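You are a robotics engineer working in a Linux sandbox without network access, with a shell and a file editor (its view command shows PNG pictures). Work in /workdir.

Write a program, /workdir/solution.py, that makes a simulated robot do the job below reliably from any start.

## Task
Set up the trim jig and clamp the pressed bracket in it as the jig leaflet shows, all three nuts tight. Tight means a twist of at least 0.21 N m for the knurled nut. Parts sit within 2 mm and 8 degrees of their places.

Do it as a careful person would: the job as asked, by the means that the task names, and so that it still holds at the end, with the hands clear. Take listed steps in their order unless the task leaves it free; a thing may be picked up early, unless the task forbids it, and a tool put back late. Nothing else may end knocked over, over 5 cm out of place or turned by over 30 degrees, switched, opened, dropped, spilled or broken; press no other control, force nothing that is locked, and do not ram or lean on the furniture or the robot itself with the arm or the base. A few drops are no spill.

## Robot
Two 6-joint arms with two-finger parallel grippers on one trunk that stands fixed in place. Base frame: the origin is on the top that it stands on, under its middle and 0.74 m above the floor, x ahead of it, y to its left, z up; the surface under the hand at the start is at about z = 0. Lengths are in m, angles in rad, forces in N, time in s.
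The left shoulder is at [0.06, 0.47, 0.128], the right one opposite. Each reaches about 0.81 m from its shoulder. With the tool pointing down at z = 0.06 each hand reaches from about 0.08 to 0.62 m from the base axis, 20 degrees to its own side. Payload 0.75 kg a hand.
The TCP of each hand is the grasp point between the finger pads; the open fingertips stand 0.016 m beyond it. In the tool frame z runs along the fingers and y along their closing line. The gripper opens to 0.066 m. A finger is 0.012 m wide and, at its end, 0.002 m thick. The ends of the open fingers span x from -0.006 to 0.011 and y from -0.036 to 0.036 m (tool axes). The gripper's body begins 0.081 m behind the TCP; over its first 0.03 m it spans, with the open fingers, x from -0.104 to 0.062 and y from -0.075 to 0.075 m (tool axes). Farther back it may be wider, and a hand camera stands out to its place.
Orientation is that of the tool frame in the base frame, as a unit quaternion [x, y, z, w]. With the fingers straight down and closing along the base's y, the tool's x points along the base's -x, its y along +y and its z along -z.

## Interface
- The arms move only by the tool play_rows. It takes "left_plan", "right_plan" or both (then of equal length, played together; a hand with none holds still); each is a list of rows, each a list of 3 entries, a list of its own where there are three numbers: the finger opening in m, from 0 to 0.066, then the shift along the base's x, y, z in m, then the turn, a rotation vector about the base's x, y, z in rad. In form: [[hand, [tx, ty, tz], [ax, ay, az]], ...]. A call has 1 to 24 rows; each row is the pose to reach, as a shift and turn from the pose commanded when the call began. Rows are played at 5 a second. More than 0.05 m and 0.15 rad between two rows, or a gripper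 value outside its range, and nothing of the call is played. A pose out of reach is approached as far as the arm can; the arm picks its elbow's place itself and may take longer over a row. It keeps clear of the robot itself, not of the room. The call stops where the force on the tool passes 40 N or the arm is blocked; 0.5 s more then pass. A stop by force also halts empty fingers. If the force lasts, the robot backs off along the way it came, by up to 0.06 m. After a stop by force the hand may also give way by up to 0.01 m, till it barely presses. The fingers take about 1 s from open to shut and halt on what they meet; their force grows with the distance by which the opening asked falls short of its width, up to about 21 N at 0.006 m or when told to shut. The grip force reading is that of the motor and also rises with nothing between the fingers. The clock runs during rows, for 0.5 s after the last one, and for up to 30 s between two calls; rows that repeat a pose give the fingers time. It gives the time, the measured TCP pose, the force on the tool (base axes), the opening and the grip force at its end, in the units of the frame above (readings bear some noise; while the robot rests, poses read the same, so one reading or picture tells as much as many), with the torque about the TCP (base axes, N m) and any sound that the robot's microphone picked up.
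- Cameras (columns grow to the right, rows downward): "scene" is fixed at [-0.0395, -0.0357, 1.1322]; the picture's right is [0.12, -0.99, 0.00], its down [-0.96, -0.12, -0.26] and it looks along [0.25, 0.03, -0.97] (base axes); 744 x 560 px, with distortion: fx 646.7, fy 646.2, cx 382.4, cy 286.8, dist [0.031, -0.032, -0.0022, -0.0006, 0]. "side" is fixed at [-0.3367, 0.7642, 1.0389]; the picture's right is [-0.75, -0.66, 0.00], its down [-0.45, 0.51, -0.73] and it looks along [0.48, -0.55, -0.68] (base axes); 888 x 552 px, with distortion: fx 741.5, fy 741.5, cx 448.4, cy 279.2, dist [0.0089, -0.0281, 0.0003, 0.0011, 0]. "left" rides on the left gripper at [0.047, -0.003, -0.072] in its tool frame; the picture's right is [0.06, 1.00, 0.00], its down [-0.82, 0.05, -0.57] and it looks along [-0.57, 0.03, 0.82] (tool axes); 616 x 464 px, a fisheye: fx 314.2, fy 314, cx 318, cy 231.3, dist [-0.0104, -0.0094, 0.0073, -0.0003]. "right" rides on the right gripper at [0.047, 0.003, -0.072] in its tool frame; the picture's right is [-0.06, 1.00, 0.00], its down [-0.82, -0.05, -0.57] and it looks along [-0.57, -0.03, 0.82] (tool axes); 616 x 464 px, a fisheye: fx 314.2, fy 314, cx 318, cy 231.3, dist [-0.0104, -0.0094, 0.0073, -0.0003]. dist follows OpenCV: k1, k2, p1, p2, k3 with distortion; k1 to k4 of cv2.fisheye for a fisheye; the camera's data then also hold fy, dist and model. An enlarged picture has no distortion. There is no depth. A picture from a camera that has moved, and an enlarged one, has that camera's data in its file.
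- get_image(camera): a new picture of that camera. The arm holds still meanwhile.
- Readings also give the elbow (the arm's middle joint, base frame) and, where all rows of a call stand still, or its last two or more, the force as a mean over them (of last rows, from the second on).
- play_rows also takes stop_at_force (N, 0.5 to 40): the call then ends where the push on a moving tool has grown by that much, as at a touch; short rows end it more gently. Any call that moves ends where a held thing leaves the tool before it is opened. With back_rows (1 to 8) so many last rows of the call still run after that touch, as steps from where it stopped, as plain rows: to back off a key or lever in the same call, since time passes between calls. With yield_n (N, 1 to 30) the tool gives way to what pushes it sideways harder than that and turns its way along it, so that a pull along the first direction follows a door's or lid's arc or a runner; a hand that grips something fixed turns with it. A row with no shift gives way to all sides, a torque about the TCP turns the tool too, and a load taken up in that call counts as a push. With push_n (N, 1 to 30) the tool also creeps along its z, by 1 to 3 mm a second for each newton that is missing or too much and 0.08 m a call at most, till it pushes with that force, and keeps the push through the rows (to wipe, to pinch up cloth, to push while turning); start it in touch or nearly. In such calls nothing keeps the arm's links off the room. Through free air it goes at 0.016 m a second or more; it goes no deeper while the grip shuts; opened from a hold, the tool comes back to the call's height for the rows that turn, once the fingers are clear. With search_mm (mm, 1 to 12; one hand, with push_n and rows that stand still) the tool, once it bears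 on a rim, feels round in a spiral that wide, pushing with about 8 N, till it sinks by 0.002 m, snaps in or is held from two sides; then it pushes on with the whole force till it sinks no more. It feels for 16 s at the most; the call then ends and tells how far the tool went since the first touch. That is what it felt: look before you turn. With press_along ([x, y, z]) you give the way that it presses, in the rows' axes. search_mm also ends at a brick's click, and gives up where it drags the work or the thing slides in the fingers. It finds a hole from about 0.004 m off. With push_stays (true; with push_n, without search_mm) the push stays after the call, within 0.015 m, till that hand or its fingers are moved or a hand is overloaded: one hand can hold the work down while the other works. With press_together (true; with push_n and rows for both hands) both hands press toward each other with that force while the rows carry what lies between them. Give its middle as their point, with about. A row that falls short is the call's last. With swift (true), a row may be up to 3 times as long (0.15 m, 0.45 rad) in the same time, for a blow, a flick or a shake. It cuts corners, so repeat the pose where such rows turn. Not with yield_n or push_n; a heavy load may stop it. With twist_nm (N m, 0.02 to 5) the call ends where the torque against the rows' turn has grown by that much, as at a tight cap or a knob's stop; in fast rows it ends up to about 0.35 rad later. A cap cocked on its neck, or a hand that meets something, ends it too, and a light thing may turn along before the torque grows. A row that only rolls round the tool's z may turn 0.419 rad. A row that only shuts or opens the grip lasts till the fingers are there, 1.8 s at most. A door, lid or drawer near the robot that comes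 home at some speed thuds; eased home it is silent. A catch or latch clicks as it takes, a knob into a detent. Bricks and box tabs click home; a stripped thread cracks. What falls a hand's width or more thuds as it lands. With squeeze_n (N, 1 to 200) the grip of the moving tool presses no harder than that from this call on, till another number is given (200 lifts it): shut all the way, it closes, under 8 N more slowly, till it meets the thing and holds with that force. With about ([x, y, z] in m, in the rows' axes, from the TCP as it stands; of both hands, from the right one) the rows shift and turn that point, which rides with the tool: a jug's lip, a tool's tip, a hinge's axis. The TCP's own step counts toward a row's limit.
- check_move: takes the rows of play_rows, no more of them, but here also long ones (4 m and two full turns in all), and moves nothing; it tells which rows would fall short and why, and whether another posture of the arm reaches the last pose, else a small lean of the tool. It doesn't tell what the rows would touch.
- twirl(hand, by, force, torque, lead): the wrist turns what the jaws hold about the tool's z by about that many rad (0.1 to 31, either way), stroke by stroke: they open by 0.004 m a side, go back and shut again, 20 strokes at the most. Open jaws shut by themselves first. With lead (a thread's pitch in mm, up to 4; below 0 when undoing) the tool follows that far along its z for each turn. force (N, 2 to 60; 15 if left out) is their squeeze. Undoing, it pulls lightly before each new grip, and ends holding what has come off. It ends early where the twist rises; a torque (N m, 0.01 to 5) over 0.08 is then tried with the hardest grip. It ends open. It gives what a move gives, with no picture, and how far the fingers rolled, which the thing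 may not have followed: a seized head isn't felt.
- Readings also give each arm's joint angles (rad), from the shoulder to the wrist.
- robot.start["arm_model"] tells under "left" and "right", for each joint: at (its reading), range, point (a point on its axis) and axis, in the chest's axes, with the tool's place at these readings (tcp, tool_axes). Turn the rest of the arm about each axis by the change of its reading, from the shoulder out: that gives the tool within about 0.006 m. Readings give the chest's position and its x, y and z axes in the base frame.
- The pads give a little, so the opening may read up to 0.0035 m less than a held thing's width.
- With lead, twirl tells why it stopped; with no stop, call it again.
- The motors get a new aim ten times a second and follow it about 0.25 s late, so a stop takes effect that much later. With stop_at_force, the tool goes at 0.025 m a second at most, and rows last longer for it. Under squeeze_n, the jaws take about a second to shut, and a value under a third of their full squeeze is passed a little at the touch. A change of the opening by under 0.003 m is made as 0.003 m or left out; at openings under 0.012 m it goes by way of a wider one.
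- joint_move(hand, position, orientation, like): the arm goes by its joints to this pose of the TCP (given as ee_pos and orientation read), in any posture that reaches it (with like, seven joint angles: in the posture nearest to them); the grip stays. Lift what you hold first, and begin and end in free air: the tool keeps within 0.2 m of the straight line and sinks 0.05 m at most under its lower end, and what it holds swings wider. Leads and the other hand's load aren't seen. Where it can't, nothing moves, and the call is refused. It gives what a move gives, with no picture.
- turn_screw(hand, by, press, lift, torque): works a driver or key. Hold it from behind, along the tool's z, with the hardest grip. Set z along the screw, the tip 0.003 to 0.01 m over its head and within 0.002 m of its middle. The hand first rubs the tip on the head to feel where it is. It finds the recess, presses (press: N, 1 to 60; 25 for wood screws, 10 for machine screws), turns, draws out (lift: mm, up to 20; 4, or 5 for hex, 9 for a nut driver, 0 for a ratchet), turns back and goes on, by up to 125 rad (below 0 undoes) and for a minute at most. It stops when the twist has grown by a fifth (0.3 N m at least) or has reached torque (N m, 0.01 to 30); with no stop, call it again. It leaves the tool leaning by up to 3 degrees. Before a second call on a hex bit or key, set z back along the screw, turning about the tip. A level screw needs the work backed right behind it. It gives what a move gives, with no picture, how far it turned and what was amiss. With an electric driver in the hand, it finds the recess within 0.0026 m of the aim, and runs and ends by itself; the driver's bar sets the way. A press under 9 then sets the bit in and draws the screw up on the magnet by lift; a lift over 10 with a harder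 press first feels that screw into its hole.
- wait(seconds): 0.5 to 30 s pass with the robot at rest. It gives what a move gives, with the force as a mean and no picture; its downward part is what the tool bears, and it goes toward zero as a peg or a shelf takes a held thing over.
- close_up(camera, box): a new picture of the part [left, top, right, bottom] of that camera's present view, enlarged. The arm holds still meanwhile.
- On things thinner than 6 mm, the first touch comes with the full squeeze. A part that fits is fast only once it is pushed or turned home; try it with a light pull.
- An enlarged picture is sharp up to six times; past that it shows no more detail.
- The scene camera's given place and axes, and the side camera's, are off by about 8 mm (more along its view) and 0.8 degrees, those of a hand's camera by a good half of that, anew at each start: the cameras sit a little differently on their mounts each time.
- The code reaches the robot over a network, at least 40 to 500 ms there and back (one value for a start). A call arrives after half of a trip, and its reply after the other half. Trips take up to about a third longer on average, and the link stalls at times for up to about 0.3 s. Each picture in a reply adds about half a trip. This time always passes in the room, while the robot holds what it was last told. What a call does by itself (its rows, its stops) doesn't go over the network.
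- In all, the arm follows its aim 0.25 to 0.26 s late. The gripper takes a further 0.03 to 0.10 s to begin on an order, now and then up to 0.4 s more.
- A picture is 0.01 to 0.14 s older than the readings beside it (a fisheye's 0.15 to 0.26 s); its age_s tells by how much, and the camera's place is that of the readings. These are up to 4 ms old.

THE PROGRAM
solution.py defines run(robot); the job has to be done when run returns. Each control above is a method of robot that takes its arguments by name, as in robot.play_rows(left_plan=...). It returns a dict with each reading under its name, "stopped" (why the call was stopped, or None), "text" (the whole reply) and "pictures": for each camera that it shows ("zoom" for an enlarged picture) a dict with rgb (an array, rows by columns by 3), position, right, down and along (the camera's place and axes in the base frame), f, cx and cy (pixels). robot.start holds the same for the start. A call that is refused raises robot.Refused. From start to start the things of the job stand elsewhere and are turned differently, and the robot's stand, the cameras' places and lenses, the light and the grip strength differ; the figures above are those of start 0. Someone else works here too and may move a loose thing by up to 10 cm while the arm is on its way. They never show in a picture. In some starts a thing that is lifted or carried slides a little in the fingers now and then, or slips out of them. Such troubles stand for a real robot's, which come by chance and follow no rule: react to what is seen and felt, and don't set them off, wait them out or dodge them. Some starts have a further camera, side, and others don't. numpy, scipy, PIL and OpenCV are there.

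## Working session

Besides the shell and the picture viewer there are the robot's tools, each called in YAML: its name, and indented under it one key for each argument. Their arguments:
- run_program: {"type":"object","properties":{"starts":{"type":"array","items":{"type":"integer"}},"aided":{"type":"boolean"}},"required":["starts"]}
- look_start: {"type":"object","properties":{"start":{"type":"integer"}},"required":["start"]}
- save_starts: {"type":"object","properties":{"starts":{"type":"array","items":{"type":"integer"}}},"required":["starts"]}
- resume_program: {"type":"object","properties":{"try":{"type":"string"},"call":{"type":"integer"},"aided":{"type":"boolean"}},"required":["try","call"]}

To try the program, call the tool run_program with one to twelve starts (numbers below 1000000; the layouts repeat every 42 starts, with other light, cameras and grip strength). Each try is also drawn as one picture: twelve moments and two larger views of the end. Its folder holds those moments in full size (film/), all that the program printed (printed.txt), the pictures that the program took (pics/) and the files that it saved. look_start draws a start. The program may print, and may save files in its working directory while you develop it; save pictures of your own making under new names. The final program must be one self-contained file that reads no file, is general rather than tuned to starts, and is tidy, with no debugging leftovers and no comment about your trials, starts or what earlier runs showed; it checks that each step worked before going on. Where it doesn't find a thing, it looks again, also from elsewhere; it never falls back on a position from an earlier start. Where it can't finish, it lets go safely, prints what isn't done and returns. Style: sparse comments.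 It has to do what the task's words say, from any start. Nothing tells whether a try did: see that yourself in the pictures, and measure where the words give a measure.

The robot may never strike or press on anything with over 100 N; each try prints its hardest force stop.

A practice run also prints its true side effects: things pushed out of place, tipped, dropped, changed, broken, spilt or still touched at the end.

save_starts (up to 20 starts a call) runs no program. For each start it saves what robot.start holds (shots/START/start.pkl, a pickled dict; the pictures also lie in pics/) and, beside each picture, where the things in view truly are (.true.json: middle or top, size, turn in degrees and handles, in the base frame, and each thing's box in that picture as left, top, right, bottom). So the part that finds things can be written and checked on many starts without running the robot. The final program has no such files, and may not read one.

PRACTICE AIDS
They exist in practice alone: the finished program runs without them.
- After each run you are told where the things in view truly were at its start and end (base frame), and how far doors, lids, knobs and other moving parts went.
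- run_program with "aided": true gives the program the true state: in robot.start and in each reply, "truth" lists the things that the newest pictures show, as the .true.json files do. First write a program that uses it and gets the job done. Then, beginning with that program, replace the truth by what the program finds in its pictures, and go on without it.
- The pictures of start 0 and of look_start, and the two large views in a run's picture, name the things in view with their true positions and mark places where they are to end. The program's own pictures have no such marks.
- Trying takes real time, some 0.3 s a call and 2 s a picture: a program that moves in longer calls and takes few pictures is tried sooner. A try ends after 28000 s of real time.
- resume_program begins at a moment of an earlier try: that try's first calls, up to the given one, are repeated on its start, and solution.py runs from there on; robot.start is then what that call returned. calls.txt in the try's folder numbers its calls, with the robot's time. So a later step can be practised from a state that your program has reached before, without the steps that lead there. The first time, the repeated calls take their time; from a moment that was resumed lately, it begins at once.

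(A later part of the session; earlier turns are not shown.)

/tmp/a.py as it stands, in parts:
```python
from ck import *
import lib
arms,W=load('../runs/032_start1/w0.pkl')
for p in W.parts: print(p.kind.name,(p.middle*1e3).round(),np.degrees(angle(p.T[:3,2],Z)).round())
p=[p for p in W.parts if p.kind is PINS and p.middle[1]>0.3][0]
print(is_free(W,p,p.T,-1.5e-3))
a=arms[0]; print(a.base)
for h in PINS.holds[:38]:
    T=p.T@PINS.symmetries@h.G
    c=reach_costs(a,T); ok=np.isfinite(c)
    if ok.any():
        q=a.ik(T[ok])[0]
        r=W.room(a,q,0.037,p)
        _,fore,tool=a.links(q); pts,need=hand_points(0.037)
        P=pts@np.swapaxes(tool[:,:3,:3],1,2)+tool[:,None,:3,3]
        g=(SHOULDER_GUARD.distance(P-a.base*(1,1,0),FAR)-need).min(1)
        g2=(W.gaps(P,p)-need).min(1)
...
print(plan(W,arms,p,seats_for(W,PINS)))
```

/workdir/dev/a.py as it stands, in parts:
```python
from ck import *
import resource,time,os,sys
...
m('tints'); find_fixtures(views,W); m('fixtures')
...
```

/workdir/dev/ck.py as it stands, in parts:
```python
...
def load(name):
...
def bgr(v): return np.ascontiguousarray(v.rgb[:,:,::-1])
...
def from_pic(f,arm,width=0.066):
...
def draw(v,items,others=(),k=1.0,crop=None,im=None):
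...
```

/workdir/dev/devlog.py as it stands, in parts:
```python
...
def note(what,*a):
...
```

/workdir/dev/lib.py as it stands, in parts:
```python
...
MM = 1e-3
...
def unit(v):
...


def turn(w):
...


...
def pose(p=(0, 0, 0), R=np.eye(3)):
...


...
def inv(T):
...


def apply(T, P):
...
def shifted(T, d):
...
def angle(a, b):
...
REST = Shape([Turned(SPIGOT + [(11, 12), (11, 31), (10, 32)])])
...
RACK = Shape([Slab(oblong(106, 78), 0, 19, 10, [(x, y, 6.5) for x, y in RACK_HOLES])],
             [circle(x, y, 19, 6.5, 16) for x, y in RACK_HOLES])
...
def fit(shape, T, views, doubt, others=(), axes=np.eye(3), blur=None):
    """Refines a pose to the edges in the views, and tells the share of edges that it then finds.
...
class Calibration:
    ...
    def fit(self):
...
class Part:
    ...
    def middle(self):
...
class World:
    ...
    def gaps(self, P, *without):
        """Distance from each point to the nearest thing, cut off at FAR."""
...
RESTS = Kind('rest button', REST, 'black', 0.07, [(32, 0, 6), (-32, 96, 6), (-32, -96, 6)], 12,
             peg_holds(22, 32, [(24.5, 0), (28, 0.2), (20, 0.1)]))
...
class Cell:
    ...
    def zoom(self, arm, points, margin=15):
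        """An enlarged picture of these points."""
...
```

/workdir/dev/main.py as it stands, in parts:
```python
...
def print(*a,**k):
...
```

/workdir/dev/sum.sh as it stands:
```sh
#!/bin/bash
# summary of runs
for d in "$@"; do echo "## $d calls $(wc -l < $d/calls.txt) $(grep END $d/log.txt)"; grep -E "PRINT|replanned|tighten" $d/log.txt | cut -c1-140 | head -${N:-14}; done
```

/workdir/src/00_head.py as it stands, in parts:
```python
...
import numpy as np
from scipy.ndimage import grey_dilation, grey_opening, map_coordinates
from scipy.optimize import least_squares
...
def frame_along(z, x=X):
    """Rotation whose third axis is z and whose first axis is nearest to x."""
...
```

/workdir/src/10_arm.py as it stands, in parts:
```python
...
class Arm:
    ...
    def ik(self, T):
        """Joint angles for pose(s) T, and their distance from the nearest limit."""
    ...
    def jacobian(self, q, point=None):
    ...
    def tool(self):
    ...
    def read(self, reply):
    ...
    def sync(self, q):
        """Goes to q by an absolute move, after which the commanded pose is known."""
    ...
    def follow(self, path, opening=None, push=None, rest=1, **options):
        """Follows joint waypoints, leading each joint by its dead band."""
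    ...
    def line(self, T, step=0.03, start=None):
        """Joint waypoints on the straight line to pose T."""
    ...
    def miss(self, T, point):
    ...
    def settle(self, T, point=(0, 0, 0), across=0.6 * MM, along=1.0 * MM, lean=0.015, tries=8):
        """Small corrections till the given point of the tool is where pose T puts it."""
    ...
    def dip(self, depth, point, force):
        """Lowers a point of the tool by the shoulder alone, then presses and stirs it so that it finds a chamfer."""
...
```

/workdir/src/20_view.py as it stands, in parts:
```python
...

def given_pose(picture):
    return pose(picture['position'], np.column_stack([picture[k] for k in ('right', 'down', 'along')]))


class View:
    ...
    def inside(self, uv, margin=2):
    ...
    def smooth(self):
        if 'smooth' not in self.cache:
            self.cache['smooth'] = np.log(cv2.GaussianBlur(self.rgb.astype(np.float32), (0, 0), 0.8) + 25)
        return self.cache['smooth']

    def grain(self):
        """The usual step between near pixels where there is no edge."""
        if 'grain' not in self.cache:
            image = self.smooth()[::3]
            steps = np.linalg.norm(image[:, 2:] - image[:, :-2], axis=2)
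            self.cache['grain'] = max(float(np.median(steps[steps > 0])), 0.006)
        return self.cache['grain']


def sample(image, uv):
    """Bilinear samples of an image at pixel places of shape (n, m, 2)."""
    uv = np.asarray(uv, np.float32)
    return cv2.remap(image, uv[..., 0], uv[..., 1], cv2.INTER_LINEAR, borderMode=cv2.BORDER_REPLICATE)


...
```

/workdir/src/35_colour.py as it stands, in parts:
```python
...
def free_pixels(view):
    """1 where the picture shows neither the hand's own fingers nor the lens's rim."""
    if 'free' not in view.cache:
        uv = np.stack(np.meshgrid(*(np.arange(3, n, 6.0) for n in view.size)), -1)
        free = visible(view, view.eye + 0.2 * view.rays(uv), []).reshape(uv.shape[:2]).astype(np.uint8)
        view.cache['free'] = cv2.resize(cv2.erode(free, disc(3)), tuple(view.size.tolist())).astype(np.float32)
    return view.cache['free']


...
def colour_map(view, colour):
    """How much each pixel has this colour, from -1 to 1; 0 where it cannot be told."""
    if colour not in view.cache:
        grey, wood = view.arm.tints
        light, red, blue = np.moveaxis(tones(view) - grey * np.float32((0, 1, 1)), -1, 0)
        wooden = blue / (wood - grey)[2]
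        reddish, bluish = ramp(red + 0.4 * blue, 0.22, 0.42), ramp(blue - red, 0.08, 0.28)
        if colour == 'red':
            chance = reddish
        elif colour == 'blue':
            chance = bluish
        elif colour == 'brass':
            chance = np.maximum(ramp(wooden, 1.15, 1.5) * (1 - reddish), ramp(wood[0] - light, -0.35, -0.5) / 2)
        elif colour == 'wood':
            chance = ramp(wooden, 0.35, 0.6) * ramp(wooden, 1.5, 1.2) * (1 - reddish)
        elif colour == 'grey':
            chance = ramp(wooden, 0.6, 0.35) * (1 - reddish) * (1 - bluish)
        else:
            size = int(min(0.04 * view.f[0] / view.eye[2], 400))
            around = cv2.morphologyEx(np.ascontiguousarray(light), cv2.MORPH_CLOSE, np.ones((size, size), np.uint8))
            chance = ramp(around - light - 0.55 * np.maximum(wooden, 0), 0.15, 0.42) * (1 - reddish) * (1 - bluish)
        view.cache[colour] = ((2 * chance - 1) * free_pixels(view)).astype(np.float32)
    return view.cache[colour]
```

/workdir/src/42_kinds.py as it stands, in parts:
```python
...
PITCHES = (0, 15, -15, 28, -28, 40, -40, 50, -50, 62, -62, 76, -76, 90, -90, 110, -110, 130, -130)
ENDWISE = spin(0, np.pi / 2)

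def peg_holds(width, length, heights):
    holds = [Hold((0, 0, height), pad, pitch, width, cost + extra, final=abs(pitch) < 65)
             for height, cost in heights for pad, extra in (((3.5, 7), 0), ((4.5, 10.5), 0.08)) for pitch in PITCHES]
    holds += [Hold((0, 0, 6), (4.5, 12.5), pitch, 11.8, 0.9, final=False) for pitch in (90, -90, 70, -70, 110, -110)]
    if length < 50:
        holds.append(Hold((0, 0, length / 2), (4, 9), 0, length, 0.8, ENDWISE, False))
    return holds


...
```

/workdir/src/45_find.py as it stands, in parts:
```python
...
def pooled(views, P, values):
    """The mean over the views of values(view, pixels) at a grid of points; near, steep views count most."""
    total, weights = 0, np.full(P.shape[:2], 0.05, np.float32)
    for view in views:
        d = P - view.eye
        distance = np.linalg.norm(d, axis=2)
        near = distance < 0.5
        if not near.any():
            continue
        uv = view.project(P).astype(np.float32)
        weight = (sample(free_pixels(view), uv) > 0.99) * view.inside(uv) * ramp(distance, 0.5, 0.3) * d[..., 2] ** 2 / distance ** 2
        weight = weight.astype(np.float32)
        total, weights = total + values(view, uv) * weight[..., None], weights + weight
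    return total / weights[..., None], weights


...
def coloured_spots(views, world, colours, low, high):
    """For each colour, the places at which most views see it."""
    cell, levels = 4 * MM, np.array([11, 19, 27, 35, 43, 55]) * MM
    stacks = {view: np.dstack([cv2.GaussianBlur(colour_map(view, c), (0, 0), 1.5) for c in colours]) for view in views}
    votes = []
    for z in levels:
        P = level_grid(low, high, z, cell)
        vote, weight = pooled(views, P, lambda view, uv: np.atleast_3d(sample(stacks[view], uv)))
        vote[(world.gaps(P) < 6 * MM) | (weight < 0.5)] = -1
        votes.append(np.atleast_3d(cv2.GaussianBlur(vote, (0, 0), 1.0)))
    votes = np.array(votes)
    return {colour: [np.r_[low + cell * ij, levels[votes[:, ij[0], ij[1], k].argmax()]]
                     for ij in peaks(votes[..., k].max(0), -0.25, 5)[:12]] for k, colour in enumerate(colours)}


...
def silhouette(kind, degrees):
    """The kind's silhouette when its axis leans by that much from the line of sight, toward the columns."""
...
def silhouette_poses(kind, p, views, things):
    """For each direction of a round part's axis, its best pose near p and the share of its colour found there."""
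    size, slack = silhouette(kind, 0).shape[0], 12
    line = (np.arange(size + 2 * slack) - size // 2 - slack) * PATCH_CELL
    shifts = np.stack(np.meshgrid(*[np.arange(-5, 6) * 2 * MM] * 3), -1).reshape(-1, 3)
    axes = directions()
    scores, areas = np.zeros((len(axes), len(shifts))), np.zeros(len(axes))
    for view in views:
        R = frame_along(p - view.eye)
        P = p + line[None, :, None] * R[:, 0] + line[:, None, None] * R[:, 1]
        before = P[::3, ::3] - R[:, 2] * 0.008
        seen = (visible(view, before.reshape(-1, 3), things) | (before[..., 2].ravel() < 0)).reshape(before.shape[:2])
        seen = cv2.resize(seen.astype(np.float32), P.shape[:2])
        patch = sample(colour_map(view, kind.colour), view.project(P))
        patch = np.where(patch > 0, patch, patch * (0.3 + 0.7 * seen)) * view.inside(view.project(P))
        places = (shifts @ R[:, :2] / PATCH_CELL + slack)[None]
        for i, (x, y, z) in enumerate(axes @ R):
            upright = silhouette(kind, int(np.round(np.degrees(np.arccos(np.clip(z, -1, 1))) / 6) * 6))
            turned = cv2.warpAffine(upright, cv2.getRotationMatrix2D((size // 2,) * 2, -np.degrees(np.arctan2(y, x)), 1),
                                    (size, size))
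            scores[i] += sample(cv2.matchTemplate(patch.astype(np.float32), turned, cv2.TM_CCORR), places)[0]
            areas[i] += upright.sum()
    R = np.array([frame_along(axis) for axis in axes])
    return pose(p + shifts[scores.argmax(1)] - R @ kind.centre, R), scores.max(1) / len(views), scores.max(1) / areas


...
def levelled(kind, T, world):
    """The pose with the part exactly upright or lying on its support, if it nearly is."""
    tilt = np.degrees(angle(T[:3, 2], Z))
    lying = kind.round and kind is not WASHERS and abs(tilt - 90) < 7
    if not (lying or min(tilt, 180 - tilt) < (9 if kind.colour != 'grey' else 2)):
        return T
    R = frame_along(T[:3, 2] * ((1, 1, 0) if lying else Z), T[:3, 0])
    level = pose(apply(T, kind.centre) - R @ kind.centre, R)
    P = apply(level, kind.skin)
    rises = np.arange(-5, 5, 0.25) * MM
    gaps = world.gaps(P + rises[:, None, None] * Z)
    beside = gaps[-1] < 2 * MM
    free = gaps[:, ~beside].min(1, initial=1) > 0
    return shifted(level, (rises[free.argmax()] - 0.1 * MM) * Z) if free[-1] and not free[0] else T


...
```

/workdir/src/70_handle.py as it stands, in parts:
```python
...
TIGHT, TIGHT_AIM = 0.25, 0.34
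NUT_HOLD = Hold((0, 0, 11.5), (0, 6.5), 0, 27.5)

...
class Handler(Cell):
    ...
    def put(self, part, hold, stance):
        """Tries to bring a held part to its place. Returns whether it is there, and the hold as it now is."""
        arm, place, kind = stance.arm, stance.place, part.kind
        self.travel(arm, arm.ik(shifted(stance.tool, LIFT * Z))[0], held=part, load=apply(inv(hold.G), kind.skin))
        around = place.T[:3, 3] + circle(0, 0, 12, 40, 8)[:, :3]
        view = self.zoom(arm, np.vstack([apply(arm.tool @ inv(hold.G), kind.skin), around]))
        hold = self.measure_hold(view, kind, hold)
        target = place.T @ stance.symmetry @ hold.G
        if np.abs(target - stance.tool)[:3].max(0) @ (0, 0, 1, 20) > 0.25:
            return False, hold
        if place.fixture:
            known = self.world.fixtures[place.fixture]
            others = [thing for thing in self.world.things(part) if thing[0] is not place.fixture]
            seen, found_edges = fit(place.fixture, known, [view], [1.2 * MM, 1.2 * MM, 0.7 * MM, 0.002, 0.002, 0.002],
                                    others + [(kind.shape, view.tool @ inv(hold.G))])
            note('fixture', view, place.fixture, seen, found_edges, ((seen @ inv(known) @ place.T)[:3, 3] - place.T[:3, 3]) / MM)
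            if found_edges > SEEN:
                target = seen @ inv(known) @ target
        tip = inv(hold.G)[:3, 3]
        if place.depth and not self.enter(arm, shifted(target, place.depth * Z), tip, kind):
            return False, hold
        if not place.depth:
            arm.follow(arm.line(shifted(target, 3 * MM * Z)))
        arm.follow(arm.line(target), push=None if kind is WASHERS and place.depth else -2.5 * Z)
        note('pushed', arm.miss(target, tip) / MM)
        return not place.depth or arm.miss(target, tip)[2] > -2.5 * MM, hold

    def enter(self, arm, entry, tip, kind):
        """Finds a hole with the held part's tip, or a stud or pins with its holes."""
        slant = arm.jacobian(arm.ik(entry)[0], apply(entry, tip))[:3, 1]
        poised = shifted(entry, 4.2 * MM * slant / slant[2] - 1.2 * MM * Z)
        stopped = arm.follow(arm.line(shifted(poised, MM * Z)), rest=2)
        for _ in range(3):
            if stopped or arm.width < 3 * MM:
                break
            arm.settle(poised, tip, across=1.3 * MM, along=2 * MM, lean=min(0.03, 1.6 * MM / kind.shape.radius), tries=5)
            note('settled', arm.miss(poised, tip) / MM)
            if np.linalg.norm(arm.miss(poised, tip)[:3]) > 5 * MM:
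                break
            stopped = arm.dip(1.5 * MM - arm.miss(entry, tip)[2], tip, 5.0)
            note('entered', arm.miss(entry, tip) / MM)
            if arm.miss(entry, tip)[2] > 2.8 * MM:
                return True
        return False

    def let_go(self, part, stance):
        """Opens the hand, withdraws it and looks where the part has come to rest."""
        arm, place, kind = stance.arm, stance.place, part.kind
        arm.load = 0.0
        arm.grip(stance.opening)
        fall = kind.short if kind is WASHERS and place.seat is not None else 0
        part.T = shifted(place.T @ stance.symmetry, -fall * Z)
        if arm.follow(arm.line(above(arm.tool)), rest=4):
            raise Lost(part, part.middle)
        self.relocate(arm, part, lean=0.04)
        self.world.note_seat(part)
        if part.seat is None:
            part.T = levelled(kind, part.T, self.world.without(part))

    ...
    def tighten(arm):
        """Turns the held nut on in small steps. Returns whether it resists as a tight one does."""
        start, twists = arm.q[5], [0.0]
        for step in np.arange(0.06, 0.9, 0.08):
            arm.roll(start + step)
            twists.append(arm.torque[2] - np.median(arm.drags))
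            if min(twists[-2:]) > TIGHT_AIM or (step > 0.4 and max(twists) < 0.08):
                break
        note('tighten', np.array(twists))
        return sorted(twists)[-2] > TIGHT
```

```bash
cd /workdir && python3 - <<'E'
def sub(f,*pairs):
    s=open(f).read()
    for a,b in pairs:
        assert a in s,(f,a)
        s=s.replace(a,b)
    open(f,'w').write(s)
sub('src/20_view.py',
("self.cache['smooth'] = np.log(cv2.GaussianBlur(self.rgb.astype(np.float32), (0, 0), 0.8) + 25)","self.cache['smooth'] = packed(np.log(cv2.GaussianBlur(self.rgb.astype(np.float32), (0, 0), 0.8) + 25))"),
("image = self.smooth()[::3]","image = self.smooth()[::3] / PACKING"),
('''def sample(image, uv):
    """Bilinear samples of an image at pixel places of shape (n, m, 2)."""
    uv = np.asarray(uv, np.float32)
    return cv2.remap(image, uv[..., 0], uv[..., 1], cv2.INTER_LINEAR, borderMode=cv2.BORDER_REPLICATE)
''','''def packed(image):
    return (image * PACKING).astype(np.int16)


def sample(image, uv):
    """Bilinear samples of an image, packed or not, at pixel places of shape (n, m, 2)."""
    values = cv2.remap(image, np.asarray(uv, np.float32), None, cv2.INTER_LINEAR, borderMode=cv2.BORDER_REPLICATE)
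    return values / PACKING if image.dtype == np.int16 else values
'''),
("def given_pose(picture):","PACKING = np.float32(4096)\n\n\ndef given_pose(picture):"))
sub('src/35_colour.py',
("tuple(view.size.tolist())).astype(np.float32)","tuple(view.size.tolist()))"),
("((2 * chance - 1) * free_pixels(view)).astype(np.float32)","packed((2 * chance - 1) * free_pixels(view))"))
sub('src/45_find.py',
("(sample(free_pixels(view), uv) > 0.99) * view.inside(uv)","sample(free_pixels(view), uv) * view.inside(uv)"),
("""    stacks = {view: np.dstack([cv2.GaussianBlur(colour_map(view, c), (0, 0), 1.5) for c in colours]) for view in views}
""",""),
("np.atleast_3d(sample(stacks[view], uv))","np.dstack([sample(colour_map(view, c), uv) for c in colours])"),
("""        for i, (x, y, z) in enumerate(axes @ R):
""","""        windows = sliding_window_view(patch.astype(np.float32), (size, size)).reshape(-1, size * size)
        for i, (x, y, z) in enumerate(axes @ R):
"""),
("sample(cv2.matchTemplate(patch.astype(np.float32), turned, cv2.TM_CCORR), places)[0]","sample((windows @ turned.ravel()).reshape(2 * slack + 1, -1), places)[0]"))
sub('src/00_head.py',("from scipy.ndimage","from numpy.lib.stride_tricks import sliding_window_view\nfrom scipy.ndimage"))
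E
python3 - <<'E'
s=open('/workdir/src/45_find.py').read()
old=s[s.index("        windows = sliding"):s.index("    R = np.array([frame_along(axis)")]
new='''        windows = sliding_window_view(patch.astype(np.float32), (size, size)).reshape(-1, size * size)
        masks = np.array([cv2.warpAffine(silhouette(kind, int(np.round(np.degrees(np.arccos(np.clip(z, -1, 1))) / 6) * 6)),
                                         cv2.getRotationMatrix2D((size // 2,) * 2, -np.degrees(np.arctan2(y, x)), 1),
                                         (size, size)).ravel() for x, y, z in axes @ R])
        scores += [sample(match.reshape(2 * slack + 1, -1), places)[0] for match in masks @ windows.T]
        areas += masks.sum(1)
'''
open('/workdir/src/45_find.py','w').write(s.replace(old,new))
E
cat > dev/ed.py <<'E'
def sub(f,*pairs):
    f='/workdir/src/'+f
    s=open(f).read()
    for a,b in pairs:
        if isinstance(a,tuple): a=s[s.index(a[0]):s.index(a[1],s.index(a[0])) if a[1] else None]
        assert s.count(a)==1,(f,a,s.count(a))
        s=s.replace(a,b)
    open(f,'w').write(s)
E
python3 dev/build.py dev/devlog.py dev/main.py; cd dev; OPENBLAS_NUM_THREADS=1 python3 a.py; python3 a.py | tail -2
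```

```text
2117 lines
import rss 122 cpu 1.3 wall 0.0
2 [('OPENBLAS_NUM_THREADS', '1')]
load 36 rss 162 cpu 1.5 wall 0.2
tints rss 172 cpu 2.2 wall 0.9
fixtures rss 253 cpu 9.0 wall 7.6
bracket rss 276 cpu 19.3 wall 18.0
round rss 376 cpu 36.6 wall 35.3
[np.float64(1.44), np.float64(1.43), np.float64(1.43), np.float64(1.43), np.float64(1.43), np.float64(1.43), np.float64(1.4), np.float64(1.37), np.float64(1.31), np.float64(1.3), np.float64(1.28), np.float64(1.25), np.float64(1.24), np.float64(0.99), np.float64(0.96), np.float64(0.9), np.float64(0.86), np.float64(0.85), np.float64(0.83)]
round rss 376 cpu 39.6 wall 32.3
[np.float64(1.44), np.float64(1.43), np.float64(1.43), np.float64(1.43), np.float64(1.43), np.float64(1.43), np.float64(1.4), np.float64(1.37), np.float64(1.31), np.float64(1.3), np.float64(1.28), np.float64(1.25), np.float64(1.24), np.float64(0.99), np.float64(0.96), np.float64(0.9), np.float64(0.86), np.float64(0.85), np.float64(0.83)]
```

```bash
cd /workdir && sed -n '/== install rest/,/== install heel/p' runs/035_start8/log.txt | cut -c1-130; sed -n '/== install nut/,$p' runs/035_start8/log.txt | grep -v -E "stroke 2.8" | cut -c1-130
```

```text
85 == install rest button 140.68
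85 -- rest button l(320,404,35 t0 o37) l(298,38,41 t0 o37)
88 relocate 0.78 [0.7  0.65 2.18] 0.09
89 landed [-0.82  0.67 -3.23  0.26  0.92  4.01] None
92 gripped [ -1.16  -0.78  -0.91   0.82  -1.23 -10.2 ] 20.8
96 held 0.85 [-0.22  0.39 -0.64] [ 0.47 -0.34  0.  ]
96 fixture 0.86 [-0.31 -0.15  0.13]
98 settled [-0.12 -0.03  0.95  8.17  7.55 -1.88]
99 entered [ 0.14 -0.3   8.48 -2.68  1.6   2.3 ]
100 pushed [-0.06 -0.25 -0.9   0.5   2.52  1.43]
103 relocate 0.84 [-0.74 -0.35  0.68] 0.22
103 -- rest button l(549,315,34 t15 o37) l(359,-55,39 t15 o37)
106 relocate 0.05 [ 0.03  0.26 -0.07] 0.0
106 PRINT Recovering: the rest button is not where it should be.
106 TROUBLE the rest button is not where it should be 
106 TEXT 
117 find rest button 1.44 [611.82 385.36  10.91] 90.0
117 -- rest button l(236,171,41 t15 o37) l(359,-55,39 t15 o37)
120 relocate 0.72 [-1.49 -0.36 -0.28] 0.01
121 landed [ 2.1  -0.52 -1.08 -0.77  0.91 -4.01] None
123 gripped [-0.46 -0.06  1.28  1.83  0.13  4.43] 20.5
126 held 0.67 [-1.22  0.39  0.71] [ 0.31 -4.57  0.09]
126 fixture 0.62 [-0.14 -0.26  0.49]
129 settled [ 0.9  -0.54 -0.2  -9.42 -0.9  -0.89]
130 entered [  0.14  -1.74   1.71 -17.89  -0.87  -3.55]
134 settled [ 0.03 -0.33 -1.9  -2.35 -0.16 -6.41]
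135 entered [ -0.44  -0.99   1.7  -10.73   0.82  -6.96]
140 settled [ -0.45   0.96  -2.12 -15.99 -12.16  -2.07]
141 entered [ -1.41   0.33   1.48 -23.16 -13.93  -1.98]
143 replanned l(360,-55,39 t20 o37)
145 held 0.77 [-0.13  0.04  0.37] [ 0.01 -0.05  0.  ]
145 fixture 0.7 [-0.69 -0.03  0.33]
146 settled [-0.63 -0.25 -1.35  4.68  2.34 -6.87]
147 entered [-0.74  0.29  1.67 -4.97  1.32 -0.76]
150 settled [ -0.08  -0.4    1.06 -18.02  -7.89  -0.19]
151 entered [  0.15  -0.91   2.14 -31.04 -11.05   1.08]
152 settled [ 0.89  0.63 -1.32 -8.85 -5.95  2.71]
153 entered [  0.21  -0.61   2.37 -23.4   -7.07   1.37]
155 replanned l(359,-58,39 t20 o37)
157 held 0.83 [ 0.58  0.06 -0.74] [-0.02  0.1  -0.01]
157 fixture 0.65 [ 0.02 -0.52  0.34]
159 settled [-0.52  0.4   1.97  4.81  2.94  5.1 ]
160 entered [-0.83  1.39  1.84 -3.26  2.41  4.86]
163 settled [ 0.15 -0.13 -0.61  3.    2.33  1.05]
164 entered [  3.19  -0.96  10.41 -13.68  -9.19   5.29]
165 pushed [ 3.33 -0.68 -1.49 -0.38 -5.82  3.15]
168 relocate 0.78 [ 0.19 -0.4   0.12] 0.37
168 -- rest button l(602,376,21 t50 o37) l(303,-144,36 t40 o37)
171 relocate 0.79 [-0.89  0.78  3.79] 0.14
172 landed [ 0.24 -0.75 -0.31 -4.22 -2.04 -2.48] None
173 gripped [ 0.26 -0.67 -0.12 -4.17 -2.21 -0.36] 20.5
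177 held 0.8 [ 0.1   0.36 -0.09] [0.31 0.07 0.26]
177 fixture 0.83 [-0.09  0.56  0.08]
178 settled [-0.91  0.12 -0.45 -4.22  8.06  2.03]
179 entered [ -0.25  -1.     9.47 -24.9   -0.48   7.72]
180 pushed [-0.16 -0.65 -0.46  3.55 -1.01  0.81]
183 relocate 0.8 [-0.25  0.59  0.32] 0.13
183 == install locating pin 150.49
183 -- locating pin l(296,307,35 t0 o37) l(367,42,41 t0 o37)
185 relocate 0.66 [0.34 0.46 1.69] 0.11
186 landed [-0.31  2.57 -0.5  -5.22 -1.36  1.67] None
188 gripped [-0.86  0.35  0.52 -6.29 -2.68 -3.54] 20.8
191 held 0.79 [-0.28  0.41 -0.59] [ 0.14 -0.21 -0.  ]
191 fixture 0.75 [-0.33  0.64  0.31]
197 settled [ -0.53   0.12  -1.93 -10.59  -4.63   2.9 ]
198 entered [  0.17  -0.97   9.62 -29.12 -17.88   0.83]
199 pushed [-0.09 -0.2  -0.94  2.42  4.53  1.16]
202 relocate 0.63 [-0.6   0.97  0.66] 0.22
202 -- locating pin l(473,85,23 t22 o37) l(131,-79,22 t0 o37)
205 relocate 0.59 [-0.43  0.38  1.85] 1.5
206 landed [ 1.07  1.48  1.52 -5.23 -6.63 -2.03] None
209 gripped [  0.07   0.86   0.06 -11.86  -3.13  -7.  ] 20.8
213 held 0.74 [-0.13  0.36 -0.06] [0.   0.27 0.8 ]
215 pushed [-0.25 -1.71 -0.21  1.14 -0.9  -7.63]
218 relocate 0.1 [-0.7   2.2   0.13] 1.79
218 PRINT Recovering: the locating pin is not where it should be.
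218 TROUBLE the locating pin is not where it should be 
218 TEXT 
229 find locating pin 1.23 [122.18 -72.62  10.97] 90.0
229 -- locating pin r(114,-81,16 t40 o37) r(368,-157,41 t50 o37)
231 relocate 0.69 [-0.15 -0.96 -0.2 ] 0.32
232 landed [ 2.39  1.51 -1.97 -1.34 -7.11 -3.76] None
235 gripped [ 0.29  0.36  0.93 -5.67  5.37 -1.25] 20.8
239 held 0.76 [0.27 0.17 1.38] [-0.21 -0.06  0.24]
239 fixture 0.64 [-0.15 -0.66  0.69]
240 settled [-0.59  0.16 -0.62 -0.68  4.23 -7.65]
241 entered [-0.57  0.49  5.89  9.67 -4.66 -5.71]
242 pushed [-0.52  0.15 -0.56 -7.09 -3.41  8.05]
245 relocate 0.73 [-0.33 -1.41  1.96] 0.12
245 == install heel post 177.12
436 == install nut 193.0
436 -- nut r(209,-327,23 t0 o42) r(402,-59,85 t0 o42)
438 relocate 0.7 [ 0.96 -0.12  1.2 ] 0.01
439 landed [ -0.27  -1.57  -0.54   1.22  -4.29 -11.07] None
441 gripped [-0.79  0.26  0.43  1.92 -4.44  1.36] 26.2
444 held 0.68 [-0.38  0.25  0.61] [0.39 0.15 0.  ]
444 fixture 0.65 [ 0.79  0.23 -0.13]
446 settled [  0.19   1.2    1.06   9.37 -14.78   3.74]
447 entered [  0.53   0.29   3.89  11.63 -21.07   5.14]
448 pushed [ 0.38  0.62 -1.23 -2.93  8.88 -1.71]
451 relocate 0.72 [ 0.47 -0.15  0.91] 0.22
454 relocate 0.74 [ 0.09 -0.98  0.51] 0.43
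455 landed [-1.08 -0.94 -2.33 -4.69 -2.19  1.71] None
459 gripped [ 1.54  0.23  0.89  5.31 -8.84 -3.28] 25.9
497 stroke 1.45 -0.18 [-1.32 -0.22  0.14 -9.6  15.37 -1.43] stopped in row 13 (r
498 opened [-1.61 -0.34 -0.64 -9.81 15.7  -1.25]
499 lifted [ -1.23   2.14 -42.56  -5.88   8.99   2.46]
501 relocate 0.71 [0.9  1.04 0.24] 0.33
504 relocate 0.77 [ 0.18 -0.47 -0.04] 0.43
505 landed [ 0.81  0.98  0.63  1.38 -0.29 -8.36] None
506 gripped [  1.49   0.95   1.6    4.75  -0.85 -10.35] 26.2
517 tighten [ 0.    0.2   0.29  0.34  0.36  0.28  0.22  0.16  0.09 -0.05  0.15  0.41]
518 opened [ 0.63  0.84  2.13  6.83  3.51 -3.78]
519 lifted [ -0.85   1.   -46.14   3.62   9.49  -2.28]
520 relocate 0.88 [-0.18 -0.02  0.46] 0.37
520 -- nut r(228,-254,23 t0 o42) r(267,40,85 t0 o42)
522 relocate 0.85 [-0.25 -0.74  0.73] 0.01
523 landed [-0.47 -0.92 -0.99  5.1   2.65 -4.26] None
524 gripped [-0.33 -0.67 -0.81  5.35  2.47 -4.13] 26.6
527 held 0.81 [1.19 0.24 0.45] [ 0.34  0.42 -0.  ]
527 fixture 0.5 [-0.26  0.   -0.43]
530 settled [-0.37 -0.38 -1.02  7.35 -0.23 -2.53]
531 entered [-1.19  0.27  4.84 20.01 -3.71 -3.28]
532 pushed [-1.5   0.23  0.42 -2.57  1.71 -0.78]
535 relocate 0.83 [-0.13 -0.04 -0.24] 0.04
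537 relocate 0.8 [ 0.35 -0.24  0.49] 0.18
538 landed [-0.11 -2.18  0.01 -2.77  1.83 -2.77] None
543 gripped [ 0.17 -0.13 -1.23 21.43 -0.65  0.15] 26.6
576 stroke 0.92 -0.2 [ -0.37  -0.16   1.21 -12.17   1.62   2.2 ] stopped in row 11 (r
577 opened [ -0.45  -0.23   0.55 -12.4    1.74   2.27]
578 lifted [ -1.52   1.72 -43.45  -8.3    4.49   2.88]
580 relocate 0.79 [ 0.01  0.66 -0.16] 0.11
583 relocate 0.81 [ 0.54 -0.22 -0.27] 0.41
584 landed [ 1.62 -0.69 -0.19 -0.07 -5.66 -1.87] None
586 gripped [0.27 0.48 2.49 5.91 4.08 2.99] 25.9
592 tighten [0.   0.22 0.26 0.25 0.32 0.44 0.48]
593 opened [-0.73  1.44  3.88  9.59  4.56 -1.46]
594 lifted [  0.05   2.46 -45.25   4.75   6.41  -1.59]
595 relocate 0.87 [-0.16 -0.45  0.53] 0.27
595 -- nut r(215,-411,22 t0 o42) r(272,-153,85 t0 o42)
598 relocate 0.63 [ 0.92 -0.43  1.42] 0.04
599 landed [-0.46  1.33 -3.58  1.55  5.69 -6.28] None
601 gripped [ 1.85  0.52  1.39  6.88 -8.71  0.1 ] 26.9
602 PRINT Recovering: the nut is not where it should be.
602 TROUBLE the nut is not where it should be stopped in row 4 (right hand): the held thing left the tool; the commanded pose is n
602 TEXT stopped in row 4 (right hand): the held thing left the tool; the commanded pose is now the measured one
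613 find nut 1.38 [ 211.71 -412.13    8.55] 0.0
613 -- nut r(216,-411,23 t0 o42) r(272,-153,85 t0 o42)
615 relocate 0.61 [ 0.59 -0.06  1.22] 0.03
616 landed [ 0.26  1.22 -1.63 -3.8   1.79 -3.07] None
618 gripped [ 0.64  1.25  1.14 -2.75 -4.39  8.77] 25.9
621 held 0.67 [-0.68  0.25  0.13] [ 0.4   0.37 -0.  ]
621 fixture 0.49 [ 0.46  0.09 -0.23]
623 settled [ 0.68  0.28  0.37  1.78 -2.02 -0.48]
624 entered [ 0.07 -0.06  3.97 13.49 -7.9   2.72]
625 pushed [-0.13 -0.13 -0.43  0.48 -0.97  6.83]
628 relocate 0.74 [0.58 0.26 0.45] 0.13
631 relocate 0.82 [-0.02 -0.48  0.19] 0.33
632 landed [ 1.3  -0.11 -1.54 -4.    0.16 -5.93] None
635 gripped [-0.82 -0.43 -0.97  3.8   1.11  1.97] 25.9
661 stroke 1.51 -0.25 [-0.51 -0.41 -0.81 14.95 -8.5  -0.95] stopped in row 13 (r
662 opened [-0.98 -0.12 -1.62 14.99 -8.35  0.34]
663 lifted [ -2.22   1.04 -44.51  18.34  -3.13  -1.1 ]
665 relocate 0.72 [0.55 0.6  0.22] 0.21
668 relocate 0.8 [ 0.14 -0.53 -0.01] 0.55
669 landed [-0.32 -0.06 -2.39  3.27  1.3  -3.54] None
671 gripped [-0.07  0.07  1.52  4.64 -0.72 -2.91] 25.9
673 tighten [0.   0.36 0.39]
674 opened [ 0.04  0.14  1.85  6.38  3.21 -6.5 ]
675 lifted [ -0.19   1.87 -42.87   3.53   4.54  -2.64]
676 relocate 0.83 [-0.03 -0.41  0.11] 0.08
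678 PRINT The bracket is clamped and all three nuts are tight.
678 END 200.5
```

```bash
cd /workdir/runs/035_start8 && python3 ../../dev/mont.py /tmp/m.png 4 1 n0120_relocate.jpg n0126_held.jpg n0145_held.jpg n0157_held.jpg n0096_held.jpg n0126_fixture.jpg n0106_relocate.jpg n0218_relocate.jpg; ls pics | wc -l; ls pics | grep zoom | head -20 | tr '\n' ' '
```

```text
272
109_zoom.json 109_zoom.png 118_zoom.json 118_zoom.png 126_zoom.json 126_zoom.png 130_zoom.json 130_zoom.png 147_zoom.json 147_zoom.png 154_zoom.json 154_zoom.png 175_zoom.json 175_zoom.png 189_zoom.json 189_zoom.png 201_zoom.json 201_zoom.png 204_zoom.json 204_zoom.png 
```

View /tmp/m.png

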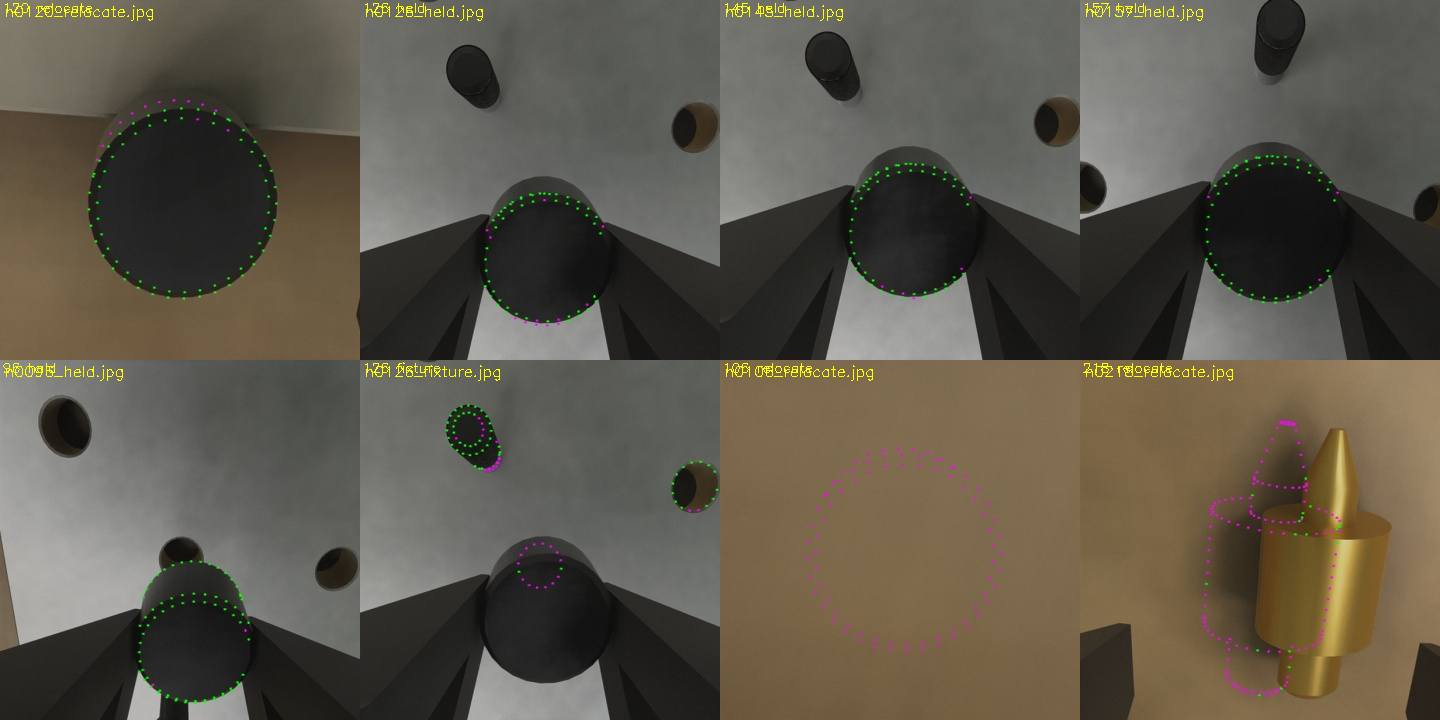

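```bash
cd /workdir/dev && cat >> ck.py <<'E'
def zooms(run):
    """call number -> zoom picture file"""
    calls=[int(l.split()[0]) for l in open(run+'/calls.txt') if 'close_up' in l]
    fs=sorted(glob.glob(run+'/pics/*zoom.png'),key=lambda f:int(f.split('/')[-1].split('_')[0]))
    assert len(fs)==len(calls),(len(fs),len(calls))
    return dict(zip(calls,fs))
E
cat > a.py <<'E'
from ck import *
run='../runs/035_start8'; Zs=zooms(run); arms,W=load(run+'/w0.pkl')
p=[p for p in W.parts if p.kind is RESTS and abs(p.middle[1]-0.175)<0.02][0]; print(p.T[:3,3]*1e3,p.T[:3,2], (inv(W.fixtures[RACK])@p.T)[:3,3]*1e3)
v=from_pic(Zs[120],arms[0],0.037); ims=[]
print(v.size,v.eye-p.middle)
for lean in (-0.08,0,0.08):
    T0=p.T@pose(REST.middle)@pose(R=turn(inv(p.T)[:3,:3]@v.tool[:3,1]*lean))@pose(-REST.middle)
    T,e=fit(REST,T0,[v],[2*MM,2*MM,1.2*MM,.03,.03,.05]); print(e,(apply(T,REST.middle)-p.middle)*1e3,np.degrees(angle(T[:3,2],Z)),T[:3,2])
    ims.append(cv2.resize(draw(v,[(REST,T)],im=cv2.convertScaleAbs(bgr(v),alpha=2.2)),(500,500)))
cv2.imwrite('/tmp/m.png',np.hstack(ims))
E
python3 a.py
```

```text
[243.18 171.02   7.03] [-0.  0.  1.] [-113.75  -30.11    7.03]
[616 616] [0.02 0.01 0.14]
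0.8208357 [-2.54 -0.43 -0.56] 3.9741672511209636 [0.07 0.   1.  ]
0.72273165 [-1.34 -0.2  -0.18] 0.7890679444922151 [-0.01 -0.01  1.  ]
0.7670507 [-0.23 -0.33  0.48] 4.565070945505092 [-0.08  0.    1.  ]
```

View /tmp/m.png

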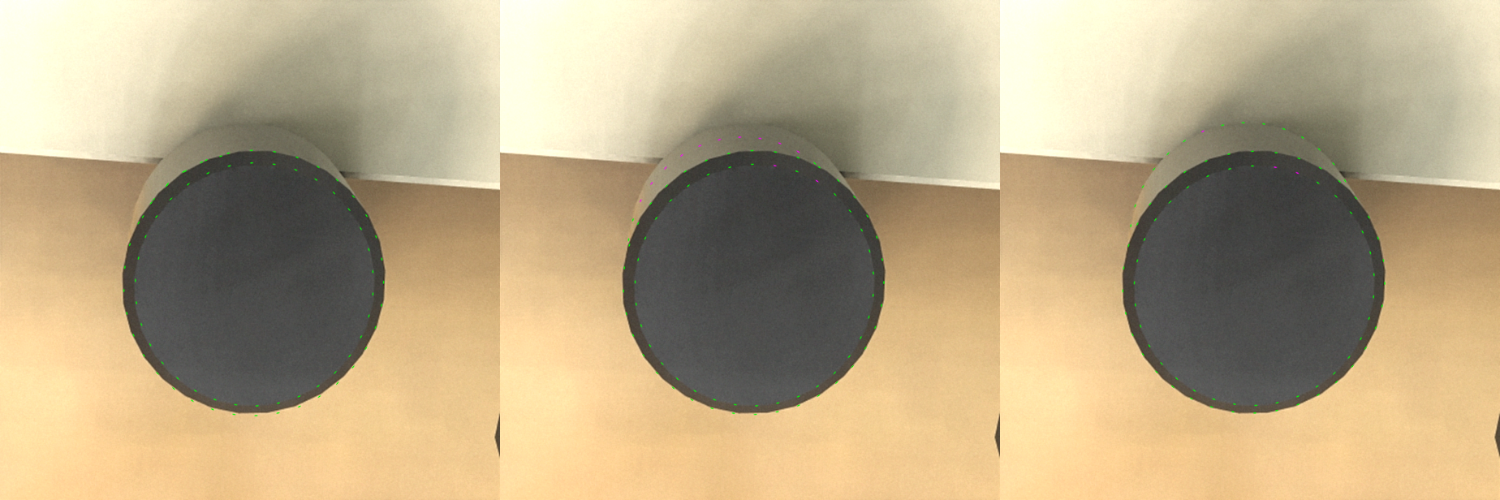

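```bash
cd /workdir/dev && python3 - <<'E'
from ed import sub
sub('45_find.py',("""    return shifted(level, (rises[free.argmax()] - 0.1 * MM) * Z) if free[-1] and not free[0] else T
""","""    if free[0] or not free[-1]:
        return T
    borne = P[~beside & (gaps[free.argmax()] < 0.8 * MM)]
    if kind.round and not lying and np.hypot(*(borne.mean(0) - apply(level, kind.centre))[:2]) > 6 * MM:
        return T
    return shifted(level, (rises[free.argmax()] - 0.1 * MM) * Z)
"""))
sub('42_kinds.py',("cost + extra, final=abs(pitch) < 65)\n","cost + extra + 0.2 * (pitch in END_ON), final=abs(pitch) < 65)\n"),
("ENDWISE = spin","END_ON = (-15, -28, -40)  # the camera looks along the part and sees its lean poorly\nENDWISE = spin"))
sub('70_handle.py',
("""        if place.depth and not self.enter(arm, shifted(target, place.depth * Z), tip, kind):
            return False, hold
        if not place.depth:
""","""        if place.depth:
            offset = self.enter(arm, shifted(target, place.depth * Z), tip, kind)
            if offset is None:
                return False, hold
            target = shifted(target, offset)
        else:
"""),
(("    def enter(self","    def let_go"),'''    def enter(self, arm, entry, tip, kind):
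        """Finds a hole with the held part's tip, or a stud or pins with its holes. Returns where, if it does."""
        slant = arm.jacobian(arm.ik(entry)[0], apply(entry, tip))[:3, 1]
        poised = shifted(entry, 4.2 * MM * slant / slant[2] - 1.2 * MM * Z)
        stopped = arm.follow(arm.line(shifted(poised, MM * Z)), rest=2)
        across = unit(entry[:3, 1] * (1, 1, 0))
        for x, y in FEELS:
            if stopped or arm.width < 3 * MM:
                break
            offset = (x * np.cross(across, Z) + y * across) * MM
            arm.settle(shifted(poised, offset), tip, across=1.3 * MM, along=2 * MM,
                       lean=min(0.03, 1.6 * MM / kind.shape.radius), tries=5)
            note('settled', arm.miss(shifted(poised, offset), tip) / MM, x, y)
            if np.linalg.norm(arm.miss(shifted(poised, offset), tip)[:3]) > 5 * MM:
                break
            stopped = arm.dip(1.5 * MM - arm.miss(entry, tip)[2], tip, 5.0)
            note('entered', arm.miss(entry, tip) / MM)
            if arm.miss(entry, tip)[2] > 2.8 * MM:
                return offset
        return None

'''),
("NUT_HOLD = Hold","FEELS = [(0, 0), (2.5, 0), (-2.5, 0), (0, 2), (0, -2)]\nNUT_HOLD = Hold"),
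("""            if min(twists[-2:]) > TIGHT_AIM or (step > 0.4 and max(twists) < 0.08):
""","""            slipping = twists[-1] < max(twists) - 0.1 and sorted(twists)[-2] > TIGHT
            if min(twists[-2:]) > TIGHT_AIM or slipping or (step > 0.4 and max(twists) < 0.08):
"""))
E
cd ..; python3 dev/build.py dev/devlog.py dev/main.py
(while true; do echo $(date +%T) $(free -m | awk '/Mem/{print $3}') $(ps -eo rss,pcpu,comm --sort=-rss | sed -n 2,6p | awk '{printf "%d/%d ",$1/1024,$2}'); sleep 20; done > /tmp/mem.log 2>&1 &) ; sleep 1
```

```text
2131 lines
```

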